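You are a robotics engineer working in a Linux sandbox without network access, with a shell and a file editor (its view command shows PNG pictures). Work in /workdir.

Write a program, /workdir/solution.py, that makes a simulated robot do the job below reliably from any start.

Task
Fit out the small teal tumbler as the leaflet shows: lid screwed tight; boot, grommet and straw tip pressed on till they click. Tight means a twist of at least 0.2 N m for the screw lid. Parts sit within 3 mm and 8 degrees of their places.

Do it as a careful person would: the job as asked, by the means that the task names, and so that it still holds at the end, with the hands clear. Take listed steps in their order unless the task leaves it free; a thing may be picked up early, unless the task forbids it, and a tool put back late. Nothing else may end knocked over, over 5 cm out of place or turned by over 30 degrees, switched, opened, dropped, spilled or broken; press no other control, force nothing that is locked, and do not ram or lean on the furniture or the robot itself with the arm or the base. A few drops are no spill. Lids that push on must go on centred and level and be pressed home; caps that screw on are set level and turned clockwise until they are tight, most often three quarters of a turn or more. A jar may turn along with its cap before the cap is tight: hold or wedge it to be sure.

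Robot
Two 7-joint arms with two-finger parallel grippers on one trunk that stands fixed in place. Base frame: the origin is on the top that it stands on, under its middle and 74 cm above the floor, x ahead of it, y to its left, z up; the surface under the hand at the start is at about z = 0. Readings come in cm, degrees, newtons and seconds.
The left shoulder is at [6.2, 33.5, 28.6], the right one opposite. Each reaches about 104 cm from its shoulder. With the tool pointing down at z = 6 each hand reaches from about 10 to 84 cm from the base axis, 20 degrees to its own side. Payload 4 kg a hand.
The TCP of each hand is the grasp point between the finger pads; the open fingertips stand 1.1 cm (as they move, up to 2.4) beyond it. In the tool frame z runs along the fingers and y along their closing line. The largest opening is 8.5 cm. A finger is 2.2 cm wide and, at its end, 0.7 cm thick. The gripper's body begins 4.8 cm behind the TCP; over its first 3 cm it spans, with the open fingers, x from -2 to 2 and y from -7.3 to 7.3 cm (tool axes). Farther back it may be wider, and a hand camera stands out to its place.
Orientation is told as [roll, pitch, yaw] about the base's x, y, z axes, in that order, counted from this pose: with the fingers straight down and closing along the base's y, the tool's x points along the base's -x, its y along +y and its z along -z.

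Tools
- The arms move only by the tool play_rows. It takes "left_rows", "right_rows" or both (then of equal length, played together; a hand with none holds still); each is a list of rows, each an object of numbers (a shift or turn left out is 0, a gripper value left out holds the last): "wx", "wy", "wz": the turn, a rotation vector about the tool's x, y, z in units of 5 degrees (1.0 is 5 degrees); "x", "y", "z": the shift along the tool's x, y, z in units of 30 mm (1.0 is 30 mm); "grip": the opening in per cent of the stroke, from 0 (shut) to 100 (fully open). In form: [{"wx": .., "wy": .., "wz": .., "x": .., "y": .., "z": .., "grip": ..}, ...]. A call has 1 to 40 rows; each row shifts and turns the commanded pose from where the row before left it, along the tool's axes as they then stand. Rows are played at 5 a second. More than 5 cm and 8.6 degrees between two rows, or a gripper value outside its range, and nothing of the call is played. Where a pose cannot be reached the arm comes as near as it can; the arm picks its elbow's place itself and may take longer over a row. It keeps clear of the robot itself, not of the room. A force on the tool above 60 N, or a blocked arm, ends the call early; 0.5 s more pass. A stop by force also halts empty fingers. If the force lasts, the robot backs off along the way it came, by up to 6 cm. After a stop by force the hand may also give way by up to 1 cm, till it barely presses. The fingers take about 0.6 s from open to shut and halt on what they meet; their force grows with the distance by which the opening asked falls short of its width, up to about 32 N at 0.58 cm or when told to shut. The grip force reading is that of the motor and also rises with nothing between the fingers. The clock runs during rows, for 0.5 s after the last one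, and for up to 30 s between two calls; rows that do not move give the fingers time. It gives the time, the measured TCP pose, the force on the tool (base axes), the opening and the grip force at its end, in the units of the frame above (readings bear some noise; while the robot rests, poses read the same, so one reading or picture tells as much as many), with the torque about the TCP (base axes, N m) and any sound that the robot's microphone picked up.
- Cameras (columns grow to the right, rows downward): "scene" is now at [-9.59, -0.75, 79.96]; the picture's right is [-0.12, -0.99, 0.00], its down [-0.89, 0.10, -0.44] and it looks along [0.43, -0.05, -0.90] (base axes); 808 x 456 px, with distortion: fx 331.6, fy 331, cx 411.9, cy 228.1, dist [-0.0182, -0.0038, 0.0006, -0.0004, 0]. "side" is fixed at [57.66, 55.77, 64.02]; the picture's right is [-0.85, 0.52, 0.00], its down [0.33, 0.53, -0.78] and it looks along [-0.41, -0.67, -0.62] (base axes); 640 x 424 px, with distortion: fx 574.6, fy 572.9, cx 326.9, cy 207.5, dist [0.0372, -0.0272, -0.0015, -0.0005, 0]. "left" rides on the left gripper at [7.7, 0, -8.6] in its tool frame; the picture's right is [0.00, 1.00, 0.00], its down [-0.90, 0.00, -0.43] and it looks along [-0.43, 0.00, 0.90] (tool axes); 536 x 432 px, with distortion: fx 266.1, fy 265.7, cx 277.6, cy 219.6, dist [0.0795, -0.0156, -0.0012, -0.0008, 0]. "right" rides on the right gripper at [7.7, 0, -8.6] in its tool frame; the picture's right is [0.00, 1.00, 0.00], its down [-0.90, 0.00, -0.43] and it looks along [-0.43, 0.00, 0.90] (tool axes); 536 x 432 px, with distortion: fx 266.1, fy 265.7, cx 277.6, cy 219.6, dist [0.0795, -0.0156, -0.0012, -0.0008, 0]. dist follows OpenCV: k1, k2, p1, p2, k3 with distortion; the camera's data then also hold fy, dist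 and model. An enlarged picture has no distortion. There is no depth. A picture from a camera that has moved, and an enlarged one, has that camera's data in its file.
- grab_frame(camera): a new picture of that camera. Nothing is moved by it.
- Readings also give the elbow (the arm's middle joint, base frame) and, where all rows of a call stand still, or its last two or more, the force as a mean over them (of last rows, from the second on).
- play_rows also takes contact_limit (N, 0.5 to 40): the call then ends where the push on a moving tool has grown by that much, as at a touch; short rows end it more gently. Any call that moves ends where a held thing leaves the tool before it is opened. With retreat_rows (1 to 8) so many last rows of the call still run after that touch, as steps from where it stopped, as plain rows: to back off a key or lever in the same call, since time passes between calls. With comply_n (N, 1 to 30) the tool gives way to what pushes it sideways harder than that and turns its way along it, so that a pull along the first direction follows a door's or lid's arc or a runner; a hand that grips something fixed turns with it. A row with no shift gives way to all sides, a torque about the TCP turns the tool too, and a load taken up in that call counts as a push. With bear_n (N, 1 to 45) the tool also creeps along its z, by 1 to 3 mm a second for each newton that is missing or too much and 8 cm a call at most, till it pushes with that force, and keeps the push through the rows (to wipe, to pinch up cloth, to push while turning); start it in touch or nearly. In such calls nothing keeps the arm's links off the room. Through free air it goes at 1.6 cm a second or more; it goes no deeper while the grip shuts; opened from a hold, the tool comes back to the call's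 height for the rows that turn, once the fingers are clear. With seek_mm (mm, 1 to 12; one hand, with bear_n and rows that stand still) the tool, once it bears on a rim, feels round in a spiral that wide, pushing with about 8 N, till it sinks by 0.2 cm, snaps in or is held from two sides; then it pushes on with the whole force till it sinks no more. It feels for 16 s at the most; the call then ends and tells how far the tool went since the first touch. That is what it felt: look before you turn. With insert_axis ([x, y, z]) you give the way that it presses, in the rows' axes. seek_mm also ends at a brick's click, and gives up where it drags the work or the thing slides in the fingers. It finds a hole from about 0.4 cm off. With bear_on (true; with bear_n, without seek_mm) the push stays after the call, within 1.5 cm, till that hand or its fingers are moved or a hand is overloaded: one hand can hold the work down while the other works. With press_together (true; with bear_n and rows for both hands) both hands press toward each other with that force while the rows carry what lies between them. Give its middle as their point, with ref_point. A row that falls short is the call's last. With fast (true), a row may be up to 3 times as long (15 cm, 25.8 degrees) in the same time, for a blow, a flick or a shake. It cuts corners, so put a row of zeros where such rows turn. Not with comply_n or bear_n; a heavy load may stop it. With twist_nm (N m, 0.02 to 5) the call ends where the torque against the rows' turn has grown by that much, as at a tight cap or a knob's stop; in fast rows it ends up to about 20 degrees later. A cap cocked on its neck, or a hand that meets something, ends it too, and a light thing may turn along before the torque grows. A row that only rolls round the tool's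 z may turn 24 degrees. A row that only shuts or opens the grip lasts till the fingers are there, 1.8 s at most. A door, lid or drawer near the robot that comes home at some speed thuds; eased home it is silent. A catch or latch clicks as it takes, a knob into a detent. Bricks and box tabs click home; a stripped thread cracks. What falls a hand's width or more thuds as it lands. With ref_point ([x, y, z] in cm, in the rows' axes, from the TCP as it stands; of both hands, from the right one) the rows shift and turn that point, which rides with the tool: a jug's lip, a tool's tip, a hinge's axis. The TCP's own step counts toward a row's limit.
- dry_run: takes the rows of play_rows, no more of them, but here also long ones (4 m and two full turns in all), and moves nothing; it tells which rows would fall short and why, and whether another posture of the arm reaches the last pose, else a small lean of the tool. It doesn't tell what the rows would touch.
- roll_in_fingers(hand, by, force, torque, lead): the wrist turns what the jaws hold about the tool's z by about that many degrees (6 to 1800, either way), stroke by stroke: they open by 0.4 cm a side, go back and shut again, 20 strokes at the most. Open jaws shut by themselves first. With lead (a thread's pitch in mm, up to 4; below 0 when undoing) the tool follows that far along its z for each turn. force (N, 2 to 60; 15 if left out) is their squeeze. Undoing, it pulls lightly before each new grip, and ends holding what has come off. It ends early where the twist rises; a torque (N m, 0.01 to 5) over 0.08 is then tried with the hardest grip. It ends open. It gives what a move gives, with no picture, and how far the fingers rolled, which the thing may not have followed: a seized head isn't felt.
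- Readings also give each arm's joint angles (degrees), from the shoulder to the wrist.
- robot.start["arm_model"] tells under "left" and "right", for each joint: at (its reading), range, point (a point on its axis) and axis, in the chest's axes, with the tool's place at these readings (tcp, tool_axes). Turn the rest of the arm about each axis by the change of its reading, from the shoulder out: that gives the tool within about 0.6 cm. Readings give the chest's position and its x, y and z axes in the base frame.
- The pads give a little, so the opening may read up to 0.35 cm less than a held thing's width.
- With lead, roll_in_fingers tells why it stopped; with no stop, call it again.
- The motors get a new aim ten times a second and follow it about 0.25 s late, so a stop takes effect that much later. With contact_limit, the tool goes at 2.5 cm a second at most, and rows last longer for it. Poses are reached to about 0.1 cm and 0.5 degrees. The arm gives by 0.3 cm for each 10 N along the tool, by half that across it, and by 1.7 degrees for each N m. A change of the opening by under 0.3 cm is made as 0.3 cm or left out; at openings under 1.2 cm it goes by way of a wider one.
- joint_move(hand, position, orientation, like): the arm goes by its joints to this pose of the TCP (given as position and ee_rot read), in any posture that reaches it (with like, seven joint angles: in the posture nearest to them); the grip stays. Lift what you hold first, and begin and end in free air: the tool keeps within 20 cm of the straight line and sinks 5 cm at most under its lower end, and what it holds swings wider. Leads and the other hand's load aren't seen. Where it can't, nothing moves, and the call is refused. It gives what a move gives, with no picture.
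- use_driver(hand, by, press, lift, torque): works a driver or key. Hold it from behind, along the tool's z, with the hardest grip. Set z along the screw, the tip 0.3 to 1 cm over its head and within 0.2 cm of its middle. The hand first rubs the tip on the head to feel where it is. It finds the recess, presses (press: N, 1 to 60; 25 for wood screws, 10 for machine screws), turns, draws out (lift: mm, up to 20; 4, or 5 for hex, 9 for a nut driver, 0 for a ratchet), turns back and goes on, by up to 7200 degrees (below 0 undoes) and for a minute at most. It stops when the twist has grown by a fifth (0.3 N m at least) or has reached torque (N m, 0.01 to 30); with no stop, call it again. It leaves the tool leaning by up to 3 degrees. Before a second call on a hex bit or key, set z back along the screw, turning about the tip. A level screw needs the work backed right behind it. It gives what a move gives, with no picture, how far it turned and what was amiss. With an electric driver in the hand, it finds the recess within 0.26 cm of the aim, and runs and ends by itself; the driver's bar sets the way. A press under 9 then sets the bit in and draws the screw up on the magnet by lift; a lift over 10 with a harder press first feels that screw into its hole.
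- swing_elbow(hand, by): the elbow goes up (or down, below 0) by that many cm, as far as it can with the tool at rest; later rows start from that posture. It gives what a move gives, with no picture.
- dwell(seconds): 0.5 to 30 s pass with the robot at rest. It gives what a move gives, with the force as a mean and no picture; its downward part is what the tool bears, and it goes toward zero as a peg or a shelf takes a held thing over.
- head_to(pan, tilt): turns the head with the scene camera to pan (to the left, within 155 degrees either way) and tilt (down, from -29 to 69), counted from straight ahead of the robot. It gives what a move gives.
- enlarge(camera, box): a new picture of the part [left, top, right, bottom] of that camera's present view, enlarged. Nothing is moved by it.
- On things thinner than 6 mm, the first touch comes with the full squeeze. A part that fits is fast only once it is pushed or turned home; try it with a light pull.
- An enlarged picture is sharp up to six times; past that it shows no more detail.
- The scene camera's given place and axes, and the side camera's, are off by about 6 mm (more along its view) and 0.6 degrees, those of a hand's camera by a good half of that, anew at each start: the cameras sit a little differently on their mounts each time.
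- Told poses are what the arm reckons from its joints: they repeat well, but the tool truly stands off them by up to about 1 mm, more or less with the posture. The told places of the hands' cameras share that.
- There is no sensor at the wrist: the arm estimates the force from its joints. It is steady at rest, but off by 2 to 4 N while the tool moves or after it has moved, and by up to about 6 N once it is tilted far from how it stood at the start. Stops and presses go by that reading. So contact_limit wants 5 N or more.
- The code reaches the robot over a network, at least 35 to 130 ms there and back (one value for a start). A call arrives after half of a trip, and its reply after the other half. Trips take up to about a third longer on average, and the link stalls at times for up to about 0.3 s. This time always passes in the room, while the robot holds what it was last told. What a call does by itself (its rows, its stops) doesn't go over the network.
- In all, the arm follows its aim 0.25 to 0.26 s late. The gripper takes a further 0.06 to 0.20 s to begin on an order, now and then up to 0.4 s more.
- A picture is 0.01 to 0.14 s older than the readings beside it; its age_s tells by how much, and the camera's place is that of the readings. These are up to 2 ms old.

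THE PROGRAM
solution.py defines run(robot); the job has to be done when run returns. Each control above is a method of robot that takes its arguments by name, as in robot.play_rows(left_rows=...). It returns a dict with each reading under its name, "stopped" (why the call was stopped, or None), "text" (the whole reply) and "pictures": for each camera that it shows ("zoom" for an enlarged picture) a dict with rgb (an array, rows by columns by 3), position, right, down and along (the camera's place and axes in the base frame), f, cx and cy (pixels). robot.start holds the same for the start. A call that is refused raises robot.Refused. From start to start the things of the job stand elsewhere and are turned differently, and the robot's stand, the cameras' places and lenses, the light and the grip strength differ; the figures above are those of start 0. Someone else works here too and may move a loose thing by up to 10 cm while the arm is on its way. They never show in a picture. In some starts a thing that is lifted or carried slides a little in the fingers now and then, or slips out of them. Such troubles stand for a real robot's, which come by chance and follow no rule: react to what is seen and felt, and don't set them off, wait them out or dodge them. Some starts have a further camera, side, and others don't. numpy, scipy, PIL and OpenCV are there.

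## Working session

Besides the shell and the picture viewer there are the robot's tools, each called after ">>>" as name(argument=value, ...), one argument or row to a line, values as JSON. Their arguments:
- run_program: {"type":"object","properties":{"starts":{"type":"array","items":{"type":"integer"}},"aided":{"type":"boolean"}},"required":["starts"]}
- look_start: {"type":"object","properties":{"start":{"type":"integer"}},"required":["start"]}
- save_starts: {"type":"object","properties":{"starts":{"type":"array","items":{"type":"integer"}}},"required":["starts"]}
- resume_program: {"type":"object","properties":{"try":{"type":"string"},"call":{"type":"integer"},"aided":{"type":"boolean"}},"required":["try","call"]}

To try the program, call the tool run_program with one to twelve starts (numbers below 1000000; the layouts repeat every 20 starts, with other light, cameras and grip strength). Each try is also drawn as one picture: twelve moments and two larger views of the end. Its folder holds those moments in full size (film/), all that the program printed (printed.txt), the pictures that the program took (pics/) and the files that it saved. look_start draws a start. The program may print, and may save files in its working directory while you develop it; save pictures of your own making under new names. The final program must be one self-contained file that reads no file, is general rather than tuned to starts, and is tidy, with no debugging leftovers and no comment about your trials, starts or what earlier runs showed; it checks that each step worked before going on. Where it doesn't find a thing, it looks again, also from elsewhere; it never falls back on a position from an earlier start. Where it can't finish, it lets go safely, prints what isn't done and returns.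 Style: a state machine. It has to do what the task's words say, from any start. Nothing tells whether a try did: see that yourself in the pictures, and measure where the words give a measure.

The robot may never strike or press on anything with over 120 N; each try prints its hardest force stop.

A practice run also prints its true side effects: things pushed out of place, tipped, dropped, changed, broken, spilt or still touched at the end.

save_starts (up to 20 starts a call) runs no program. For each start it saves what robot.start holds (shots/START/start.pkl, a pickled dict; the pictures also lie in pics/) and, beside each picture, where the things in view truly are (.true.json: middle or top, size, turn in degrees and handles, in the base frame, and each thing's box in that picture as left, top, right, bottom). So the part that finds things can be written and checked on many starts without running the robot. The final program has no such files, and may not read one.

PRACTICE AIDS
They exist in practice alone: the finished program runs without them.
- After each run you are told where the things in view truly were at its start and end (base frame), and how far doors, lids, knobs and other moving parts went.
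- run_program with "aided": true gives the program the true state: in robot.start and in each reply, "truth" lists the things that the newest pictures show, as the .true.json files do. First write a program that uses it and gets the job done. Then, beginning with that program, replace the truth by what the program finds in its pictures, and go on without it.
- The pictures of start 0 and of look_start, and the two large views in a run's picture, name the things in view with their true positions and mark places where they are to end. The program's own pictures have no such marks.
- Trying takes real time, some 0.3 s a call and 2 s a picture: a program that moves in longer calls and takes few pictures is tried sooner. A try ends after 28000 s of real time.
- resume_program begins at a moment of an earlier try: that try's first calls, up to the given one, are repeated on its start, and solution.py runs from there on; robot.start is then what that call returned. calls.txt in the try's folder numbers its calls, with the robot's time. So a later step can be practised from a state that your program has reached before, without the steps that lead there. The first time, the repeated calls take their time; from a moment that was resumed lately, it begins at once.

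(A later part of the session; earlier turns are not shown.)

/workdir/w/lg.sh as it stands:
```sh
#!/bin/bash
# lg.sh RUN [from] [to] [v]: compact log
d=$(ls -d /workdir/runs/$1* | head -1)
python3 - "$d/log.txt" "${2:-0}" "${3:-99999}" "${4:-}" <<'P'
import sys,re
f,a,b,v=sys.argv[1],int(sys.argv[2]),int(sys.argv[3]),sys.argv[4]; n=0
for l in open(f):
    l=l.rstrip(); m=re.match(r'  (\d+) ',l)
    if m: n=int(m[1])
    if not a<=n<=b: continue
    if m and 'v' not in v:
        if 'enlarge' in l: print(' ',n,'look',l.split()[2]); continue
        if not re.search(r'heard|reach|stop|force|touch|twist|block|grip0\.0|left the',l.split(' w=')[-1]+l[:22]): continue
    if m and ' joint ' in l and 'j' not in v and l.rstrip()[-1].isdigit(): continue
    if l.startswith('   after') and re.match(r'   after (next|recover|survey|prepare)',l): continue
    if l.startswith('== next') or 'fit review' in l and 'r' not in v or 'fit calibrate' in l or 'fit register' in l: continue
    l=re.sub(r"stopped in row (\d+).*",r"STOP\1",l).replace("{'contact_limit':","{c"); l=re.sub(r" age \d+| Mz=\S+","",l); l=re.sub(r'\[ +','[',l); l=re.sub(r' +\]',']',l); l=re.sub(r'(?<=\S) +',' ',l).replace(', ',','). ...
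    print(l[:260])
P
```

```bash
cd /workdir; w/lg.sh 054_start560 590 646 | grep -v "^  [0-9]* look\|fit settled\|fit look_for" | cut -c1-200 | tail -32; echo; w/lg.sh 054_start567 485 510 | grep -v "^  [0-9]* look\|fit settled\|fit look_for" | cut -c1-200 | tail -32
```

```text
     survey 0.85 tip at [22.49 -22.41 3.1] err [0.39 -0.31 -0.8] tilt 5.8/0
== search daisy [600]
     look_for 0.48 daisy at [35.98 -0.9 1.53] err [-0.82 -0.8 -0.27] tilt 50.7/90
     look_for 0.72 daisy at [36.79 -0.11 1.88] err [-0.01 -0.01 0.08] tilt 90.0/90
   after search cpu 44.9: daisy at [36.89 -0.03 1.75] err [0.09 0.07 -0.05] tilt 90.0/90
== inspect daisy [607]
     look_for 0.67 daisy at [36.9 -0.11 1.8] err [0.1 -0.01 0.] tilt 90.0/90
     look_for 0.81 daisy at [36.87 -0.11 1.86] err [0.07 -0.01 0.06] tilt 90.2/90
   after inspect cpu 9.4: daisy at [36.91 -0.09 1.76] err [0.11 0.01 -0.04] tilt 90.0/90
== pick daisy [611]
     fit pick:daisy score 0.80 shown 1.00 step [0.07 0.01 0.01] [-0. 0. 0.33]
  617 l grip0.0 t=1648.0 p=[37.71,-0.85,3.56] r=[30.0,0.1,42.2] F=[0.3,-1.8,3.4] w=2.35 T[36.8,-0.2,1.7]/90 T[21.9,-1.6,6.8]/0
   after pick cpu 0.4: daisy at [36.96 -0.08 5.72] err [0.16 0.12 0.02] tilt 90.0/90
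== hand_over daisy [619]
     fit see_hold score 0.79 shown 0.95 step [-0.02 -0.11 -0.01] [-1.11 0.82 0.06]
     fit see_hold score 0.83 shown 0.95 step [0.1 -0.12 -0.18] [-1.15 -0.08 0.04]
     fit see_hold score 0.70 shown 0.99 step [0.04 0.13 0.04] [-0.12 -0.57 -0.53]
     fit see_hold score 0.71 shown 0.99 step [0.04 0.13 0.04] [-0.15 -1.08 -0.74]
  629 r grip0.0 t=1672.5 p=[36.58,9.7,21.97] r=[-70.7,16.5,-161.6] F=[-0.2,1.9,2.6] w=2.43 T[36.6,12.1,21.2]/68 T[21.9,-1.6,6.8]/0
  630 r grip3.3 t=1673.5 p=[36.46,9.71,22.04] r=[-71.0,16.6,-161.7] F=[0.1,2.5,2.2] w=3.27 T[33.5,17.5,2.4]/2 T[21.9,-1.6,6.8]/0 heard: thud
   after hand_over cpu 4.0: daisy at [36.62 11.86 21.62] err [3.12 -5.64 19.22] tilt 67.0/0
== line_up daisy [632]
     fit see_hold score 0.11 shown 0.96 step [-0.07 -0.1 -0.] [0.62 0.43 0.35]
     fit see_hold score 0.13 shown 0.99 step [0.58 0.01 0.46] [-3.09 7.82 -7.68]
     fit see_hold score 0.18 shown 0.99 step [0.35 0.03 0.83] [0.69 0.52 -4.73]
     fit see_hold score 0.13 shown 0.99 step [0.88 0.04 0.22] [7.47 -9.97 -1.65]
     fit see_hold score 0.11 shown 0.97 step [0.21 -0.09 1.08] [0.22 -16.16 -1.35]
     fit see_hold score 0.14 shown 0.99 step [1.06 -0.03 0.12] [7.56 7.09 10.67]
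   after line_up cpu 1.1: daisy at [22.08 -1.77 24.03] err [-11.42 -19.27 21.63] tilt 0.2/0
!! daisy: the daisy is not seen in the fingers
== recover daisy [644]
  646 r grip0.0 t=1705.3 p=[21.07,-0.88,25.77] r=[0.2,19.9,135.9] F=[1.0,2.2,3.2] w=0.0 T[33.5,17.5,2.4]/0 T[21.9,-1.6,6.8]/0

     survey 0.73 daisy at [12.67 -23.89 0.51] err [-0.13 -0.09 -0.09] tilt 4.7/180
     survey 0.64 tip at [23.28 -31.07 3.92] err [-0.42 0.13 0.02] tilt 11.8/0
== inspect daisy [487]
     look_for 0.73 daisy at [13.03 -23.78 0.7] err [0.23 0.02 0.1] tilt 1.1/180
     look_for 0.77 daisy at [12.9 -23.83 0.59] err [0.1 -0.03 -0.01] tilt 0.3/180
   after inspect cpu 11.0: daisy at [12.87 -23.84 0.56] err [0.07 -0.04 -0.04] tilt 0.0/180
== pick daisy [492]
     fit pick:daisy score 0.83 shown 1.00 step [-0.03 0.15 0.] [0. -0. 0.01]
  503 l grip0.0 t=946.5 p=[13.06,-23.83,3.5] r=[-0.4,19.8,-6.0] F=[-0.4,2.5,11.1] w=1.81 T[13.2,-24.0,0.8]/169 T[21.3,-4.1,6.8]/0
   after pick cpu 0.6: daisy at [12.88 -23.76 4.71] err [-0.32 0.54 4.11] tilt 0.2/180
== line_up daisy [505]
     fit see_hold score 0.07 shown 0.95 step [0.13 0.11 0.] [0.14 0.21 -2.69]
     fit see_hold score 0.12 shown 0.94 step [0.49 0.18 -0.04] [-3.2 0.01 0.57]
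     fit see_hold score 0.13 shown 0.93 step [0.37 0.2 0.04] [-4.12 -17.53 -0.48]
     fit see_hold score 0.13 shown 0.94 step [0.01 0.24 1.26] [-6.21 -1.09 0.51]
     fit see_hold score 0.21 shown 0.93 step [0.06 0.21 0.75] [-1.79 -6.22 -0.33]
     fit see_hold score 0.12 shown 0.95 step [0.95 0.15 -0.07] [-6. 11.28 -3.83]
   after line_up cpu 0.8: daisy at [21.28 -4.25 24.01] err [8.08 20.05 23.41] tilt 0.3/180
!! daisy: the daisy is not seen in the fingers
== recover daisy [509]
  510 l grip0.0 t=957.3 p=[21.41,-4.21,26.14] r=[0.0,20.1,1.2] F=[-0.2,0.4,0.9] w=0.0 T[13.2,-24.3,0.6]/180 T[21.3,-4.1,6.8]/0
```

```bash
cd /workdir; ls; wc -l src/*.py; cat build.sh; cat w/ed.py; cat w/lg.sh
```

```text
__pycache__
build.sh
dev
mont.py
pics
runs
shots
show.sh
solution.py
src
start0
w
    24 src/00_head.py
    90 src/10_geometry.py
   107 src/20_kinematics.py
   184 src/30_shapes.py
   219 src/40_vision.py
   195 src/42_things.py
   119 src/44_find.py
   321 src/46_room.py
   353 src/50_arm.py
   294 src/60_plans.py
   632 src/70_job.py
  2538 total
#!/bin/bash
# build.sh [dev [RUN:CALL|- [stop expression] [extra file]]]
cd /workdir; cat src/*.py > solution.py
if [ "$1" = dev ]; then
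  cat dev/harness.py >> solution.py
  if [ -n "$2" ] && [ "$2" != - ]; then
    f=$(ls -t runs/${2%:*}*/state_$(printf %04d ${2#*:})_*.pkl | head -1); echo $f
    python3 -c "import zlib,base64,sys; print('\n_RESUME =',base64.b64encode(zlib.compress(open('$f','rb').read())))" >> solution.py
  fi
  [ -n "$3" ] && printf '\n_STOP = """%s"""\n' "$3" >> solution.py
  [ -n "$4" ] && cat "$4" >> solution.py
fi
python3 -m py_compile solution.py && wc -l solution.py
def sub(f,a,b,c=1):
    f='/workdir/'+f if '/' in f else [x for x in __import__('glob').glob(f'/workdir/src/{f}*')][0]
    s=open(f).read(); assert s.count(a)>=1,('MISSING',f,a); assert c==0 or s.count(a)==1,('MANY',f,a); open(f,'w').write(s.replace(a,b))
def cut(f,a,b,new):
    import glob; f=glob.glob(f'/workdir/src/{f}*')[0]; s=open(f).read(); i=s.index(a); j=s.index(b,i) if b else len(s); open(f,'w').write(s[:i]+new+s[j:])
#!/bin/bash
# lg.sh RUN [from] [to] [v]: compact log
d=$(ls -d /workdir/runs/$1* | head -1)
python3 - "$d/log.txt" "${2:-0}" "${3:-99999}" "${4:-}" <<'P'
import sys,re
f,a,b,v=sys.argv[1],int(sys.argv[2]),int(sys.argv[3]),sys.argv[4]; n=0
for l in open(f):
    l=l.rstrip(); m=re.match(r'  (\d+) ',l)
    if m: n=int(m[1])
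    if not a<=n<=b: continue
    if m and 'v' not in v:
        if 'enlarge' in l: print(' ',n,'look',l.split()[2]); continue
        if not re.search(r'heard|reach|stop|force|touch|twist|block|grip0\.0|left the',l.split(' w=')[-1]+l[:22]): continue
    if m and ' joint ' in l and 'j' not in v and l.rstrip()[-1].isdigit(): continue
    if l.startswith('   after') and re.match(r'   after (next|recover|survey|prepare)',l): continue
    if l.startswith('== next') or 'fit review' in l and 'r' not in v or 'fit calibrate' in l or 'fit register' in l: continue
    l=re.sub(r"stopped in row (\d+).*",r"STOP\1",l).replace("{'contact_limit':","{c"); l=re.sub(r" age \d+| Mz=\S+","",l); l=re.sub(r'\[ +','[',l); l=re.sub(r' +\]',']',l); l=re.sub(r'(?<=\S) +',' ',l).replace(', ',',').replace("'",'')
    print(l[:260])
P
```

```bash
cd /workdir; cat src/70_job.py
```

```text
# --------------------------------------------------------------------------- the job

State = enum.Enum('State', 'PREPARE SURVEY SEARCH NEXT INSPECT SWEEP PICK HAND_OVER LINE_UP '
                           'INSERT PRESS STRAIGHTEN RUN_DOWN TIGHTEN CHECK STRIP LAY_DOWN RECOVER FINISH GIVE_UP END')
HEAD_PANS = (0, 0, 12, -12)
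SEARCH_SPOTS = [(x, y, 0) for x in (18, 38) for y in (-32, -16, 0, 16, 32)]       # y from between the boards
NOOKS = [(0, -16, 0), (0, 16, 0)]                                               # beside the robot's stand
PATIENCE = 24               # troubles with one part before the job is given up
LID_START = 0.45            # how far above its place the lid sits on the thread's start
PECKS = [(0, 0), (.14, 0), (-.14, 0), (0, .14), (0, -.14)]      # tried in turn where a part catches
TWISTS = (0.3, 0.45)        # N m, with a margin over the 0.2 that the lid needs


class Job:
    """The state machine. Each state is a method that returns the next state."""

    def __init__(self, robot):
        self.link, self.room = Link(robot), Room()
        self.arms = [Arm(self.link, side, self.room) for side in SIDES]
        self.arms[0].other, self.arms[1].other = self.arms[::-1]
        self.state = State.PREPARE
        self.scene_error = np.eye(4)        # how the scene camera truly sits
        self.part = self.room.parts[0]      # the part in work ...
        self.arm = self.arms[0]             # ... and the arm that works on it
        self.place = np.eye(4)              # where the lined-up part is to go
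        self.entry = 0.                     # how far above that it enters, and ...
        self.mouth = np.zeros(2)            # ... how far aside
        self.catches = self.pinches = 0
        self.stripping = False              # do parts have to come off, as the straw stands on its head?
        self.unsure = False                 # has one look shown a fault that a second has to confirm?
        self.clicks = 0                     # clicks heard before this part came near its place
        self.tight = False
        self.doubts = []                    # the ways of taking the part that have been tried
        self.spots = []                     # where a search has yet to look

    def run(self):
        while self.state is not State.END:
            for arm in self.arms:
                arm.whim = min(self.part.troubles, 4.)
            try:
                self.state = getattr(self, self.state.name.lower())()
            except SETBACKS as trouble:
                self.complain(trouble)
                self.state = State.RECOVER
            if self.part.troubles > PATIENCE and self.state not in (State.FINISH, State.END):
                self.state = State.GIVE_UP
        left = [part.name for part in self.room.parts if not part.fitted]
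        print('Not done: ' + ', '.join(left) if left else 'The tumbler is fitted out.')

    def complain(self, trouble):
        print(f'{self.part.name}: {trouble}')
        self.part.troubles += 1

    # ---- getting to know the table

    def prepare(self):
        for arm in self.arms:
            arm.rest()
        for arm in self.arms:
            arm.calibrate()
        return State.SURVEY

    def survey(self):
        """Finds what is missing with the scene camera."""
        room = self.room
        for arm in self.arms:
            arm.rest()
        self.link.call('head_to', pan=HEAD_PANS[self.part.troubles % len(HEAD_PANS)], tilt=64)
        scene = Camera(self.link, 'scene')
        scene.error = self.scene_error
        whole = scene.look(scene.first_place, [(10, 55, 0), (10, -55, 0), (80, 0, 32)], 6.)
        known = room.fixtures_stand(whole)
        if not known:
            room.find_boards(whole)
        boards = sorted(room.boards, key=lambda board: -board.pose[1, 3])
        close = [arm.look(around(board.middle(), 15.)) for arm, board in zip(self.arms, boards)]
        if not known:
            for board, view in zip(boards, close):
                room.measure_board(board, view)
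            room.complete(whole)
        scene.error = self.scene_error = inv(scene.first_place) @ whole.camera
        half = np.array([(10, 21, 2), (29, -9, 2), (29, 51, 2), (43, 21, 19)])
        views = [scene.look(scene.first_place, half * (1, sign, 1), 6.) for sign in SIDES.values()]
        boot = room.named['boot']
        if room.fitted() and not room.find_cup(views):
            if room.stack() != [boot]:
                raise Trouble('the tumbler is not seen standing')
            boot.fitted = False
        if room.stack() == [boot]:
            boot.fitted = self.boot_is_ready(slack=1.5)
        taken = room.stack() + [arm.part for arm in self.arms] + [part for part in room.mistakes if part.pose is None]
        room.survey(views, close, [part for part in room.parts if part not in taken])
        return State.NEXT

    def lost(self):
        """The parts that have to be found now: the one in work, and tall ones that an arm might hit."""
        held = [arm.part for arm in self.arms]
        return [part for part in self.room.parts
                if part.pose is None and part not in held and (part is self.part or part.top > 10)]

    def search(self):
        """Looks for a lost part from above, all over the table, with the hand cameras."""
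        room, part = self.room, self.lost()[0]
        if not self.spots:
            spots = [*SEARCH_SPOTS + room.middle() * (0, 1, 0), *np.array(NOOKS)] + [part.foot] * int(part.foot.any())
            self.spots = sorted(spots, key=lambda spot: norm(spot - part.foot))
        while self.spots:
            spot = self.spots.pop(0)
            arm = self.look_down(spot, (21., 25., 30.))
            fit = self.sight(arm, part, arm.look(around(spot, 14.)))
            if fit:
                room.note(part, room.settled(part, fit))
                return State.NEXT
        room.mistakes.clear()
        if part is self.part:
            self.suspect_on_cup()
        raise Trouble(f'the {part.name} is nowhere to be seen')

    def sight(self, arm, part, view, near=None):
        """The part's fit in the hand camera's view, if it is there. An enlarged view has to bear out a small one."""
        fit = self.room.look_for(part, view, near, count=8)
        if fit and fit.merit > 0.3 and part.radius < 2.5:
            spot = part.middle(fit.pose)
            fit = self.room.look_for(part, arm.look(around(spot, 3.), 6.), (spot, 2.), count=10)
        return fit if fit and fit.merit > 0.42 else None

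    def suspect_on_cup(self):
        """Has the part in work looked for on the tumbler, where it may have dropped."""
        if self.room.fitted():
            self.place, self.entry = socket(self.room, self.part)
            self.part.pose, self.room.placed = self.place.copy(), self.part

    def look_down(self, point, heights, part=None):
        arm, joints, tool = plan_look(self.room, self.arms, point, heights, part)
        arm.other.rest()
        arm.travel(joints, tool)
        arm.grip(STROKE)
        return arm

    def next(self):
        left = [part for part in self.room.parts if not part.fitted]
        if not left:
            return State.FINISH
        if left[0] is not self.part:
            self.part, self.doubts = left[0], []
            self.catches = self.pinches = 0
        laden = [arm for arm in self.arms if arm.part]
        if laden:
            self.arm = arm = laden[0]
            return State.LINE_UP if arm.part is self.part and arm.misses < 2 and not self.stripping else State.LAY_DOWN
        if self.stripping:
            return State.STRIP
        if self.room.placed:
            return State.CHECK
        return State.SEARCH if self.lost() else State.INSPECT

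    def inspect(self):
        """Measures from above how the part lies."""
        room, part = self.room, self.part
        middle = part.middle()
        self.arm = arm = self.look_down(np.r_[middle[:2], part.heights(part.pose).max()], (7.5, 11., 16.), part)
        wide = arm.look(around(middle, part.radius + 7))
        room.review(wide, middle, [part])
        fit = self.sight(arm, part, wide, (middle, 2 + part.radius / 2)) or self.sight(arm, part, wide, (middle, 13.))
        if not fit:
            room.mistakes.setdefault(part, []).append(middle)
            part.pose = None
            raise Trouble('it is not where it was seen')
        self.spots = []
        room.note(part, room.settled(part, fit))
        part.mark(part.pose)
        if norm(part.middle() - middle) > 3:
            self.complain('it lies elsewhere')
            return State.INSPECT
        if part.name == 'boot' and self.boot_is_ready():
            part.pose, part.fitted = upright(part.pose, 0.), True
            return State.NEXT
        return State.PICK

    def boot_is_ready(self, slack=0.5):
        """Does the boot stand on the table, with room to work all round?"""
        boot = self.room.named['boot']
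        x, y, z = spot = boot.pose[:3, 3]
        if between(boot.pose[:3, 2], UP) > 5 or abs(z) > 0.5:
            return False
        here, best = self.room.crowding(np.array([spot, socket(self.room, boot)[0][:3, 3]]), 3., [boot])
        return 15 < x < 42 and abs(y) < 31 and here < best + slack

    # ---- taking a part

    def pick(self):
        room, part = self.room, self.part
        way = plan_pick(room, self.arms, part, self.doubts)
        if way is None:
            self.complain('no hand can take it where it lies')
            return State.CHECK if room.placed else State.SWEEP
        self.doubts.append(way)
        self.arm = arm = way.arm
        arm.other.rest()
        arm.grip(way.grasp.opening)
        arm.travel(way.joints, way.start)
        view = arm.look(around(carry(way.pose, part.hull), 1.))
        for slack in [at_rest(way.pose, .3)] * (not room.placed) + [(.3, .3, .3, 3., 3., 3.)]:
            fit = refit(part, way.pose, [view], slack, room.screens([part]), 2000, 0.3)
            if fit.merit > 0.4:
                break
        else:
            raise Trouble('it has moved')
        tool = fit.pose @ way.grip
        part.pose = fit.pose
        arm.move(tool @ shift(z=-norm(way.start[:3, 3] - tool[:3, 3])))
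        arm.move(tool, step=0.5, contact_limit=7)
        arm.take(part, way.grasp, inv(arm.pose) @ fit.pose)
        lift = (self.entry + 3) * UP if room.placed else self.way_out(arm)
        part.pose = room.placed = None
        arm.move(shift(*lift) @ arm.aim, step=0.5, contact_limit=15)
        if not arm.holds():
            raise Trouble('it slipped out of the fingers')
        return State.NEXT if way.fits or self.stripping else State.HAND_OVER

    def sweep(self):
        """Pushes the part to a freer place with shut fingertips."""
        arm, joints, (above, behind, _, end, _) = plan_sweep(self.room, self.arms, self.part)
        arm.other.rest()
        arm.grip(0)
        arm.travel(joints, above)
        if not arm.feel(behind, 0.3):
            arm.feel(end, 0.4)
            self.part.pose = shift(*(arm.pose - behind)[:2, 3]) @ self.part.pose
            self.part.mark(self.part.pose)
        arm.glide(shift(z=3.) @ arm.aim)
        return State.INSPECT

    def way_out(self, arm):
        """The lift that keeps the part and the hand farthest from their neighbours."""
        lifts = np.concatenate([[4 * UP], spin(np.tile([1.5, 4.], (8, 1)), np.arange(8) * np.pi / 4)])
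        if arm.part.in_holder():
            return lifts[0]
        steps = shift(*np.moveaxis(lifts[:, None] * np.array([.3, .6, 1.])[:, None], -1, 0))
        gaps = gap_to_solids(place_balls(steps @ arm.pose, arm.tool_balls()), self.room.solids([arm.part]))
        return lifts[np.argmax(np.minimum(gaps, 1.).mean(1) + 0.1 * (lifts[:, 0] ** 2 + lifts[:, 1] ** 2 == 0))]

    def hand_over(self):
        """The other hand takes the part by its top."""
        giver, taker, part = self.arm, self.arm.other, self.part
        giver.see_hold(giver.look(giver.load_points()))
        plan = plan_meeting(self.room, giver, 5.)
        if plan is None:
            return State.LAY_DOWN
        giver.travel(plan.joints[giver], plan.poses[giver])
        taker.grip(plan.way.grasp.opening)
        taker.travel(plan.joints[taker], plan.poses[taker])
        if not giver.holds():
            raise Trouble('it slipped out of the fingers')
        giver.see_hold(taker.look(giver.load_points()), (.25, .25, .25))
        pose = giver.pose @ giver.hold @ plan.way.flip
        taker.move(pose @ plan.way.grip @ shift(z=-3))
        taker.move(pose @ plan.way.grip, step=0.5, contact_limit=8)
        taker.take(part, plan.way.grasp, inv(taker.pose) @ pose)
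        self.arm = taker
        giver.let_go()
        giver.back_off(6)
        return State.LINE_UP

    # ---- putting it on

    def line_up(self):
        """Brings the part over its place, and corrects for what the camera shows."""
        room, arm, part = self.room, self.arm, self.part
        arm.other.rest()
        self.place, self.entry = socket(room, part)
        hover, joints, cost = plan_place(room, arm, part, arm.grasp, arm.hold, self.place, self.entry)
        if not np.isfinite(cost) or between(arm.hold[:3, 2], -UP) > 40:
            return State.HAND_OVER
        self.place = self.place @ turn('z', azimuth((hover @ arm.hold)[:3, 0]))
        self.clicks = self.link.clicks
        arm.travel(joints, hover)
        self.mouth = np.zeros(2)
        near = HOVER if part.name in ('lid', 'daisy') else 1.2      # from closer by, these would hide their place
        for first, gap in ((True, HOVER), (False, near)):
            arm.move(self.tool_over(self.entry + gap))
            if not arm.holds():
                raise Trouble('it slipped out of the fingers')
            mouth = around(self.place[:3, 3] + (self.entry - 0.5) * UP, 3.8)
            whole = first or part.top < 5
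            view = arm.look(np.r_[mouth, arm.load_points()] if whole else mouth, 5.)
            if whole:
                arm.see_hold(view)
            if room.fitted():
                self.see_place(view, arm.load(), 0.6 if first else 0.15)
        return State.INSERT

    def tool_over(self, height):
        """The tool's pose that holds the part level at that height over its place."""
        hold = self.arm.hold
        aside = self.mouth * np.clip(height - self.entry + 2, 0, 1)
        return shift(*aside, height) @ self.place @ inv(levelled(hold, hold[:3, 3], 1.5))

    def see_cup(self, view, screens, slack):
        """Corrects the tumbler's place by a hand camera's view."""
        self.room.move_cup(self.room.cup_shift(view, screens, slack))
        self.place[:2, 3] = self.room.named['boot'].pose[:2, 3]

    def see_lean(self, view, parts, screens):
        """Measures how the straw, with the tip if that is among the parts, leans. Tells whether it is there."""
        axes = shift(*self.room.named['grommet'].middle())
        fit = Fit(figures(parts), np.eye(4), [view], axes,
                  (.02, .02, .01, 3., 3., 0.), screens + self.room.screens(parts)).search().polish()
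        for part in parts if fit.score > 0.5 else ():
            part.pose = fit.pose @ part.pose
        return fit.score > 0.3 or fit.shown < 0.2

    def see_place(self, view, screens, slack):
        self.see_cup(view, screens, slack)
        straw = self.room.named['straw']
        if straw.fitted:
            if not self.see_lean(view, [straw], screens):
                raise Trouble('the straw is not where it was')
            self.mouth = carry(straw.pose, straw.top * UP[None])[0, :2] - self.place[:2, 3]

    def height(self):
        """How far the held part is above its place."""
        return (self.arm.pose @ self.arm.hold)[2, 3] - self.place[2, 3]

    def clicked(self):
        return self.link.clicks > self.clicks

    def insert(self):
        """Lowers the part till it bears, and presses a push fit home."""
        arm, part = self.arm, self.part
        first_touch = LID_START if part.name == 'lid' else 0.5 if part.click is not None else 0.
        peck = shift(*arm.aim[:2, :2] @ PECKS[self.catches % len(PECKS)])
        aside = peck @ arm.poise(peck @ self.tool_over(self.entry + 0.4 + part.slant / 20), arm.hold[:3, 3])
        if part.slant:
            self.hook_over(aside)
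        for height, step in ((self.entry - 1., 0.2), (first_touch + 0.7, 0.5), (-0.5, 0.2)):
            if not 0 <= height < 0.6 and height < self.height() and arm.feel(aside @ self.tool_over(height), step):
                break
        if not arm.holds():
            raise Trouble('it slipped out of the fingers')
        if self.height() < first_touch + 0.35 and part.click is not None:
            self.push(arm, 27.)
        if not self.clicked() and self.height() > (first_touch + 0.35 if part.click is None else 0.3):
            self.catches += 1
            self.complain('it catches on the way in')
            arm.glide(aside @ self.tool_over(self.entry + 2), step=1.)
            return State.LINE_UP if self.catches % len(PECKS) else State.LAY_DOWN
        part.pose = shift(*self.mouth * (part.name == 'tip'), first_touch * (not self.clicked())) @ self.place
        self.room.placed = part if part.name != 'boot' else None
        arm.let_go(30.)
        arm.glide(shift(z=max(4., self.entry + 2) if part.top < 10 else 4.) @ arm.aim, step=1.)
        if self.room.placed:
            return State.CHECK
        part.troubles += 1          # the boot is moved about only so often
        return State.INSPECT

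    def hook_over(self, aside):
        """Brings a ring down over the neck with one side low, so that it cannot catch on the rim."""
        for height, ahead in ((0.8, 0.25), (0.05, 0.25), (0., -0.12), (-0.55, -0.12)):
            tool = aside @ self.tool_over(self.entry + height)
            ring = frame((tool @ self.arm.hold)[:3, 3], UP, tool[:3, 0])
            if self.arm.feel(ring @ shift(ahead) @ turn('y', self.part.slant) @ inv(ring) @ tool, 0.25):
                return

    def push(self, arm, most):
        """Presses down in small steps till the click comes."""
        for _ in range(24):
            if self.clicked() or arm.reading('force')[2] > most:
                break
            arm.glide(shift(z=-0.12) @ arm.aim)

    def press(self):
        """Presses a push fit home with the fingertips on its top."""
        part = self.part
        opening = max(0., 2 * part.click - PAD_THICKNESS)
        tools = shift(*part.pose[:3, 3]) @ shift(z=part.top + fingertip(opening)) @ turn('z', SPINS) @ HANG
        runs = shift(z=[2., -1.]) @ tools[:, None]
        solids = self.room.solids(self.room.stack())
        arm, index, joints = best_arm(self.arms, runs, 0 * SPINS, solids, 'press it', travel=1 / 50)
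        self.arm = arm
        arm.other.rest()
        arm.grip(opening)
        arm.travel(joints, runs[index, 0])
        arm.glide(runs[index, 1], step=0.2, contact_limit=6)
        self.push(arm, 36.)
        home = arm.pose[2, 3] < self.place[2, 3] + part.top + fingertip(opening) + 0.2
        arm.move(runs[index, 0])
        if not self.clicked():
            self.stripping = home and part.name == 'tip'
            raise Trouble('it does not click')
        part.pose = shift(*part.pose[:2, 3], self.place[2, 3])
        return State.CHECK

    def check(self):
        """Looks whether the part sits as it should."""
        room, part = self.room, self.part
        top = max(part.heights(part.pose).max(), self.place[2, 3] + self.entry)
        self.arm = arm = self.look_down(np.r_[part.pose[:2, 3], top], (5., 8., 12.), part)
        view = arm.look(around(np.r_[part.pose[:2, 3], top - 2], 7. if part.name == 'handle' else 4.5))
        self.see_cup(view, part.figure(), 0.4)
        stem = {'straw': [part], 'tip': [room.named['straw'], part]}.get(part.name)
        if stem:
            self.see_lean(view, stem, [])
        if part.name in ('straw', 'daisy'):
            self.see_handle()
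        if not (self.clicked() and part.click is not None):
            pose = room.look_on_cup(part, view)
            fault = 'it is not seen in its place' if pose is None else self.fault(pose)
            self.unsure = bool(fault) and not self.unsure
            if fault:
                self.complain(fault)
            if self.unsure:
                return State.CHECK
            part.pose = pose
            if pose is None:
                room.placed = None
                return State.SURVEY
            if fault:
                return State.PICK
        if part.click is not None and not self.clicked():
            return State.PRESS
        if part.name == 'lid' and not self.tight:
            return State.RUN_DOWN if part.pose[2, 3] > self.place[2, 3] + 0.2 else State.TIGHTEN
        part.pose = shift(z=self.place[2, 3] - part.pose[2, 3]) @ part.pose
        if not stem:
            part.pose = upright(shift(*self.place[:3, 3] - part.pose[:3, 3]) @ part.pose, self.place[2, 3])
        elif self.pinches < 3 and between(stem[0].pose[:3, 2], UP) > (2.2 if self.pinches or part is stem[0] else 0):
            return State.STRAIGHTEN
        part.fitted, room.placed = True, None
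        return State.NEXT

    def fault(self, pose):
        """What is wrong, if anything, with the part sitting on the tumbler in that pose."""
        part, offset = self.part, pose[:3, 3] - self.place[:3, 3]
        home = self.tight if part.name == 'lid' else part.click is None
        play = {'straw': 2., 'daisy': 0.45, 'tip': 0.7}.get(part.name, 0.28)      # the straw may still lean
        if between(pose[:3, 2], UP) > 7.5:
            return 'it sits askew'
        if offset[2] > (min(play, 0.45) if home else 0.8):
            return 'it sits too high'
        if norm(offset[:2]) > play:
            return 'it sits off centre'
        if part.name == 'daisy' and abs(wrap(azimuth((inv(self.room.named['handle'].pose) @ pose)[:3, 0]), 60)) > 5:
            return 'no petal points along the handle'
        return None

    def straighten(self):
        """Stands the straw upright by two pinches, crosswise and centred on the tumbler's axis."""
        room, part = self.room, self.part
        self.pinches += 1
        height = (17.9 if part.name == 'tip' else 15.6) + fingertip(1.)
        tools = shift(*self.place[:2, 3], height) @ turn('z', SPINS) @ HANG
        runs = tools[:, None] @ np.array([shift(z=-5.), np.eye(4), turn('z', 90)])
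        solids = room.solids(room.stack())
        arm, index, joints = best_arm(self.arms, runs, 0 * SPINS, solids, 'stand the straw upright', travel=1 / 50)
        self.arm = arm
        arm.other.rest()
        arm.grip(4.)
        arm.travel(joints, runs[index, 0])
        seen = []
        for tool in runs[index, 1:]:
            arm.move(shift(z=0.6) @ tool, step=1.)
            self.see_cup(arm.look(around(room.named['grommet'].middle(), 4.)), part.figure(), 0.15)
            seen.append(complex(*self.place[:2, 3]))
        axis = (seen[1] + 1j * seen[0]) / (1 + 1j)      # the camera's error has turned with the hand
        for tool in runs[index, :0:-1]:
            tool[:2, 3] = axis.real, axis.imag
            arm.poise(tool, 1.5 * UP)
            arm.grip(0)
            arm.grip(4.)
        arm.back_off(5)
        for piece in (room.named['straw'], part):
            piece.pose = shift(*self.place[:2, 3], self.place[2, 3] + piece.seat - part.seat)
        return State.CHECK

    # ---- the lid

    def run_down(self):
        """Screws the lid down; the tumbler turns along at the end."""
        for _ in range(2):
            self.turn_lid(STROKE_ANGLE)
        self.see_handle()
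        return State.TIGHTEN

    def turn_lid(self, sweep):
        """Turns the lid clockwise in one stroke of the wrist, bearing on it."""
        lid = self.part
        arm, joints, start = plan_turn(self.room, self.arms, sweep)
        self.arm = arm
        arm.other.rest()
        arm.grip(lid.grasps[0].opening)
        arm.travel(joints, start)
        self.onto_lid(arm)
        arm.take(lid, lid.grasps[0], inv(arm.pose) @ lid.pose)
        arm.play([{'wz': 2.}] * int(sweep / 10), bear_n=8)
        arm.aim = arm.pose
        lid.pose = shift(z=max(-LID_START / 2, self.place[2, 3] - lid.pose[2, 3])) @ lid.pose
        arm.let_go()
        arm.back_off(3.5)

    def onto_lid(self, arm):
        """Looks at the lid from just above it and comes down round it."""
        lid = self.part
        fit = refit(lid, lid.pose, [arm.look(around(lid.middle(), 4.))], (.4, .4, .05, .5, .5, 0.), tries=2000)
        if fit.merit < 0.35:
            raise Trouble('the tumbler is not where it was')
        self.room.move_cup(shift(*fit.step[:2]))
        goal = arm.aim @ shift(z=3.5)
        goal[:2, 3] = lid.pose[:2, 3]
        arm.move(goal @ shift(z=-2.5))
        arm.move(goal, step=0.5, contact_limit=7)

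    def see_handle(self):
        """Finds where the handle points, as it may have turned."""
        room, handle = self.room, self.room.named['handle']
        top = max(part.heights(part.pose).max() for part in room.stack())
        for _ in range(3):
            arm = self.look_down(np.r_[handle.pose[:2, 3], top], (5., 8., 12.), handle)
            view = arm.look(around(handle.pose[:3, 3] - 2 * UP, 7.5))
            aside = room.cup_shift(view, self.part.figure(), 0.4)
            pose = aim_bow(handle, aside @ handle.pose, view, room.screens([handle]))
            if pose is not None:
                handle.pose = shift(*handle.pose[:3, 3]) @ turn('z', azimuth(pose[:3, 0]))
                return
            handle.pose = handle.pose @ turn('z', 120)
        raise Trouble('the handle is not in sight')

    def tighten(self):
        """One hand steadies the tumbler while the other twists the lid tight."""
        room, lid, sweep = self.room, self.part, 48.
        plan = plan_tightening(room, self.arms, sweep)
        if plan is None:
            self.complain('the handle is in the way of a steadying hand')
            self.turn_lid(70.)
            self.see_handle()
            return State.TIGHTEN
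        holder, turner = plan.holder, plan.holder.other
        turner.rest()
        holder.grip(7.8)
        holder.travel(plan.clasp_joints, plan.clasp[0])
        turner.grip(lid.grasps[0].opening)
        turner.travel(plan.twist_joints, plan.twist[0])
        before = lid.pose[:3, 3]
        self.onto_lid(turner)
        clasp = shift(*lid.pose[:3, 3] - before) @ plan.clasp
        holder.move(clasp[0])
        holder.move(clasp[-1], step=0.5, contact_limit=8)
        if abs(holder.grip(0) - 5.7) > 0.5:
            raise Trouble('the steadying hand missed the tumbler')
        start = turner.aim
        for _ in range(12):
            turner.take(lid, lid.grasps[0], inv(turner.pose) @ lid.pose)
            self.tight = bool(turner.play([{'wz': 0.4}] * int(sweep / 2 - 6), twist_nm=TWISTS[0])['stopped'])
            if self.tight:
                turner.play([{'wz': 0.4}] * 6, twist_nm=TWISTS[1])
            turner.aim = turner.pose
            turner.let_go()
            if self.tight:
                break
            turner.move(start)
        holder.grip(7.8)
        holder.back_off(7)
        turner.back_off(4)
        turner.rest()
        holder.rest()
        if not self.tight:
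            raise Trouble('it does not get tight')
        lid.pose = shift(*lid.pose[:2, 3], self.place[2, 3])
        return State.CHECK

    # ---- when something has gone wrong

    def strip(self):
        """Takes the topmost part off again: the tip clicks on one end of the straw only."""
        self.part = part = self.room.placed = self.room.stack()[-1]
        part.fitted = False
        self.place, self.entry = socket(self.room, part)
        if part.name == 'straw':
            part.pose, self.stripping = part.pose @ part.flip, False
        return State.PICK

    def lay_down(self):
        self.part.troubles += 1
        self.put_down(self.arm)
        return State.NEXT

    def put_down(self, arm):
        """Puts the held part down at a free place."""
        arm.other.rest()
        joints, (above, down) = plan_lay(self.room, arm)
        arm.travel(joints, above)
        arm.feel(down, 0.25)
        arm.part.pose = arm.pose @ arm.hold
        arm.part.mark(arm.part.pose)
        arm.let_go()
        arm.back_off(5)

    def recover(self):
        """Frees the hands, so that the table can be looked at afresh."""
        room = self.room
        for arm in self.arms:
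            arm.aim = arm.pose
            if arm.part and not room.placed and not arm.squeeze():
                arm.part.pose = None
                arm.part.mark(arm.pose @ arm.hold)
                if room.fitted() and norm(arm.part.foot[:2] - room.named['boot'].pose[:2, 3]) < 2.5:
                    self.suspect_on_cup()
            if room.placed or not (arm.part and arm.holds()):
                arm.part = None
                arm.grip(max(arm.opening + 1.8, 3.))
        for arm in sorted(self.arms, key=lambda arm: arm.part is not None):
            arm.retreat()
        return State.SURVEY if all(arm.camera for arm in self.arms) else State.PREPARE

    def give_up(self):
        """Puts down whatever the hands hold."""
        for arm in self.arms * 3:
            with contextlib.suppress(*SETBACKS):
                self.recover()
                if arm.part:
                    self.put_down(arm)
        return State.FINISH

    def finish(self):
        for arm in self.arms * 2:
            with contextlib.suppress(*SETBACKS):
                arm.rest()
        return State.END


def run(robot):
    Job(robot).run()
```

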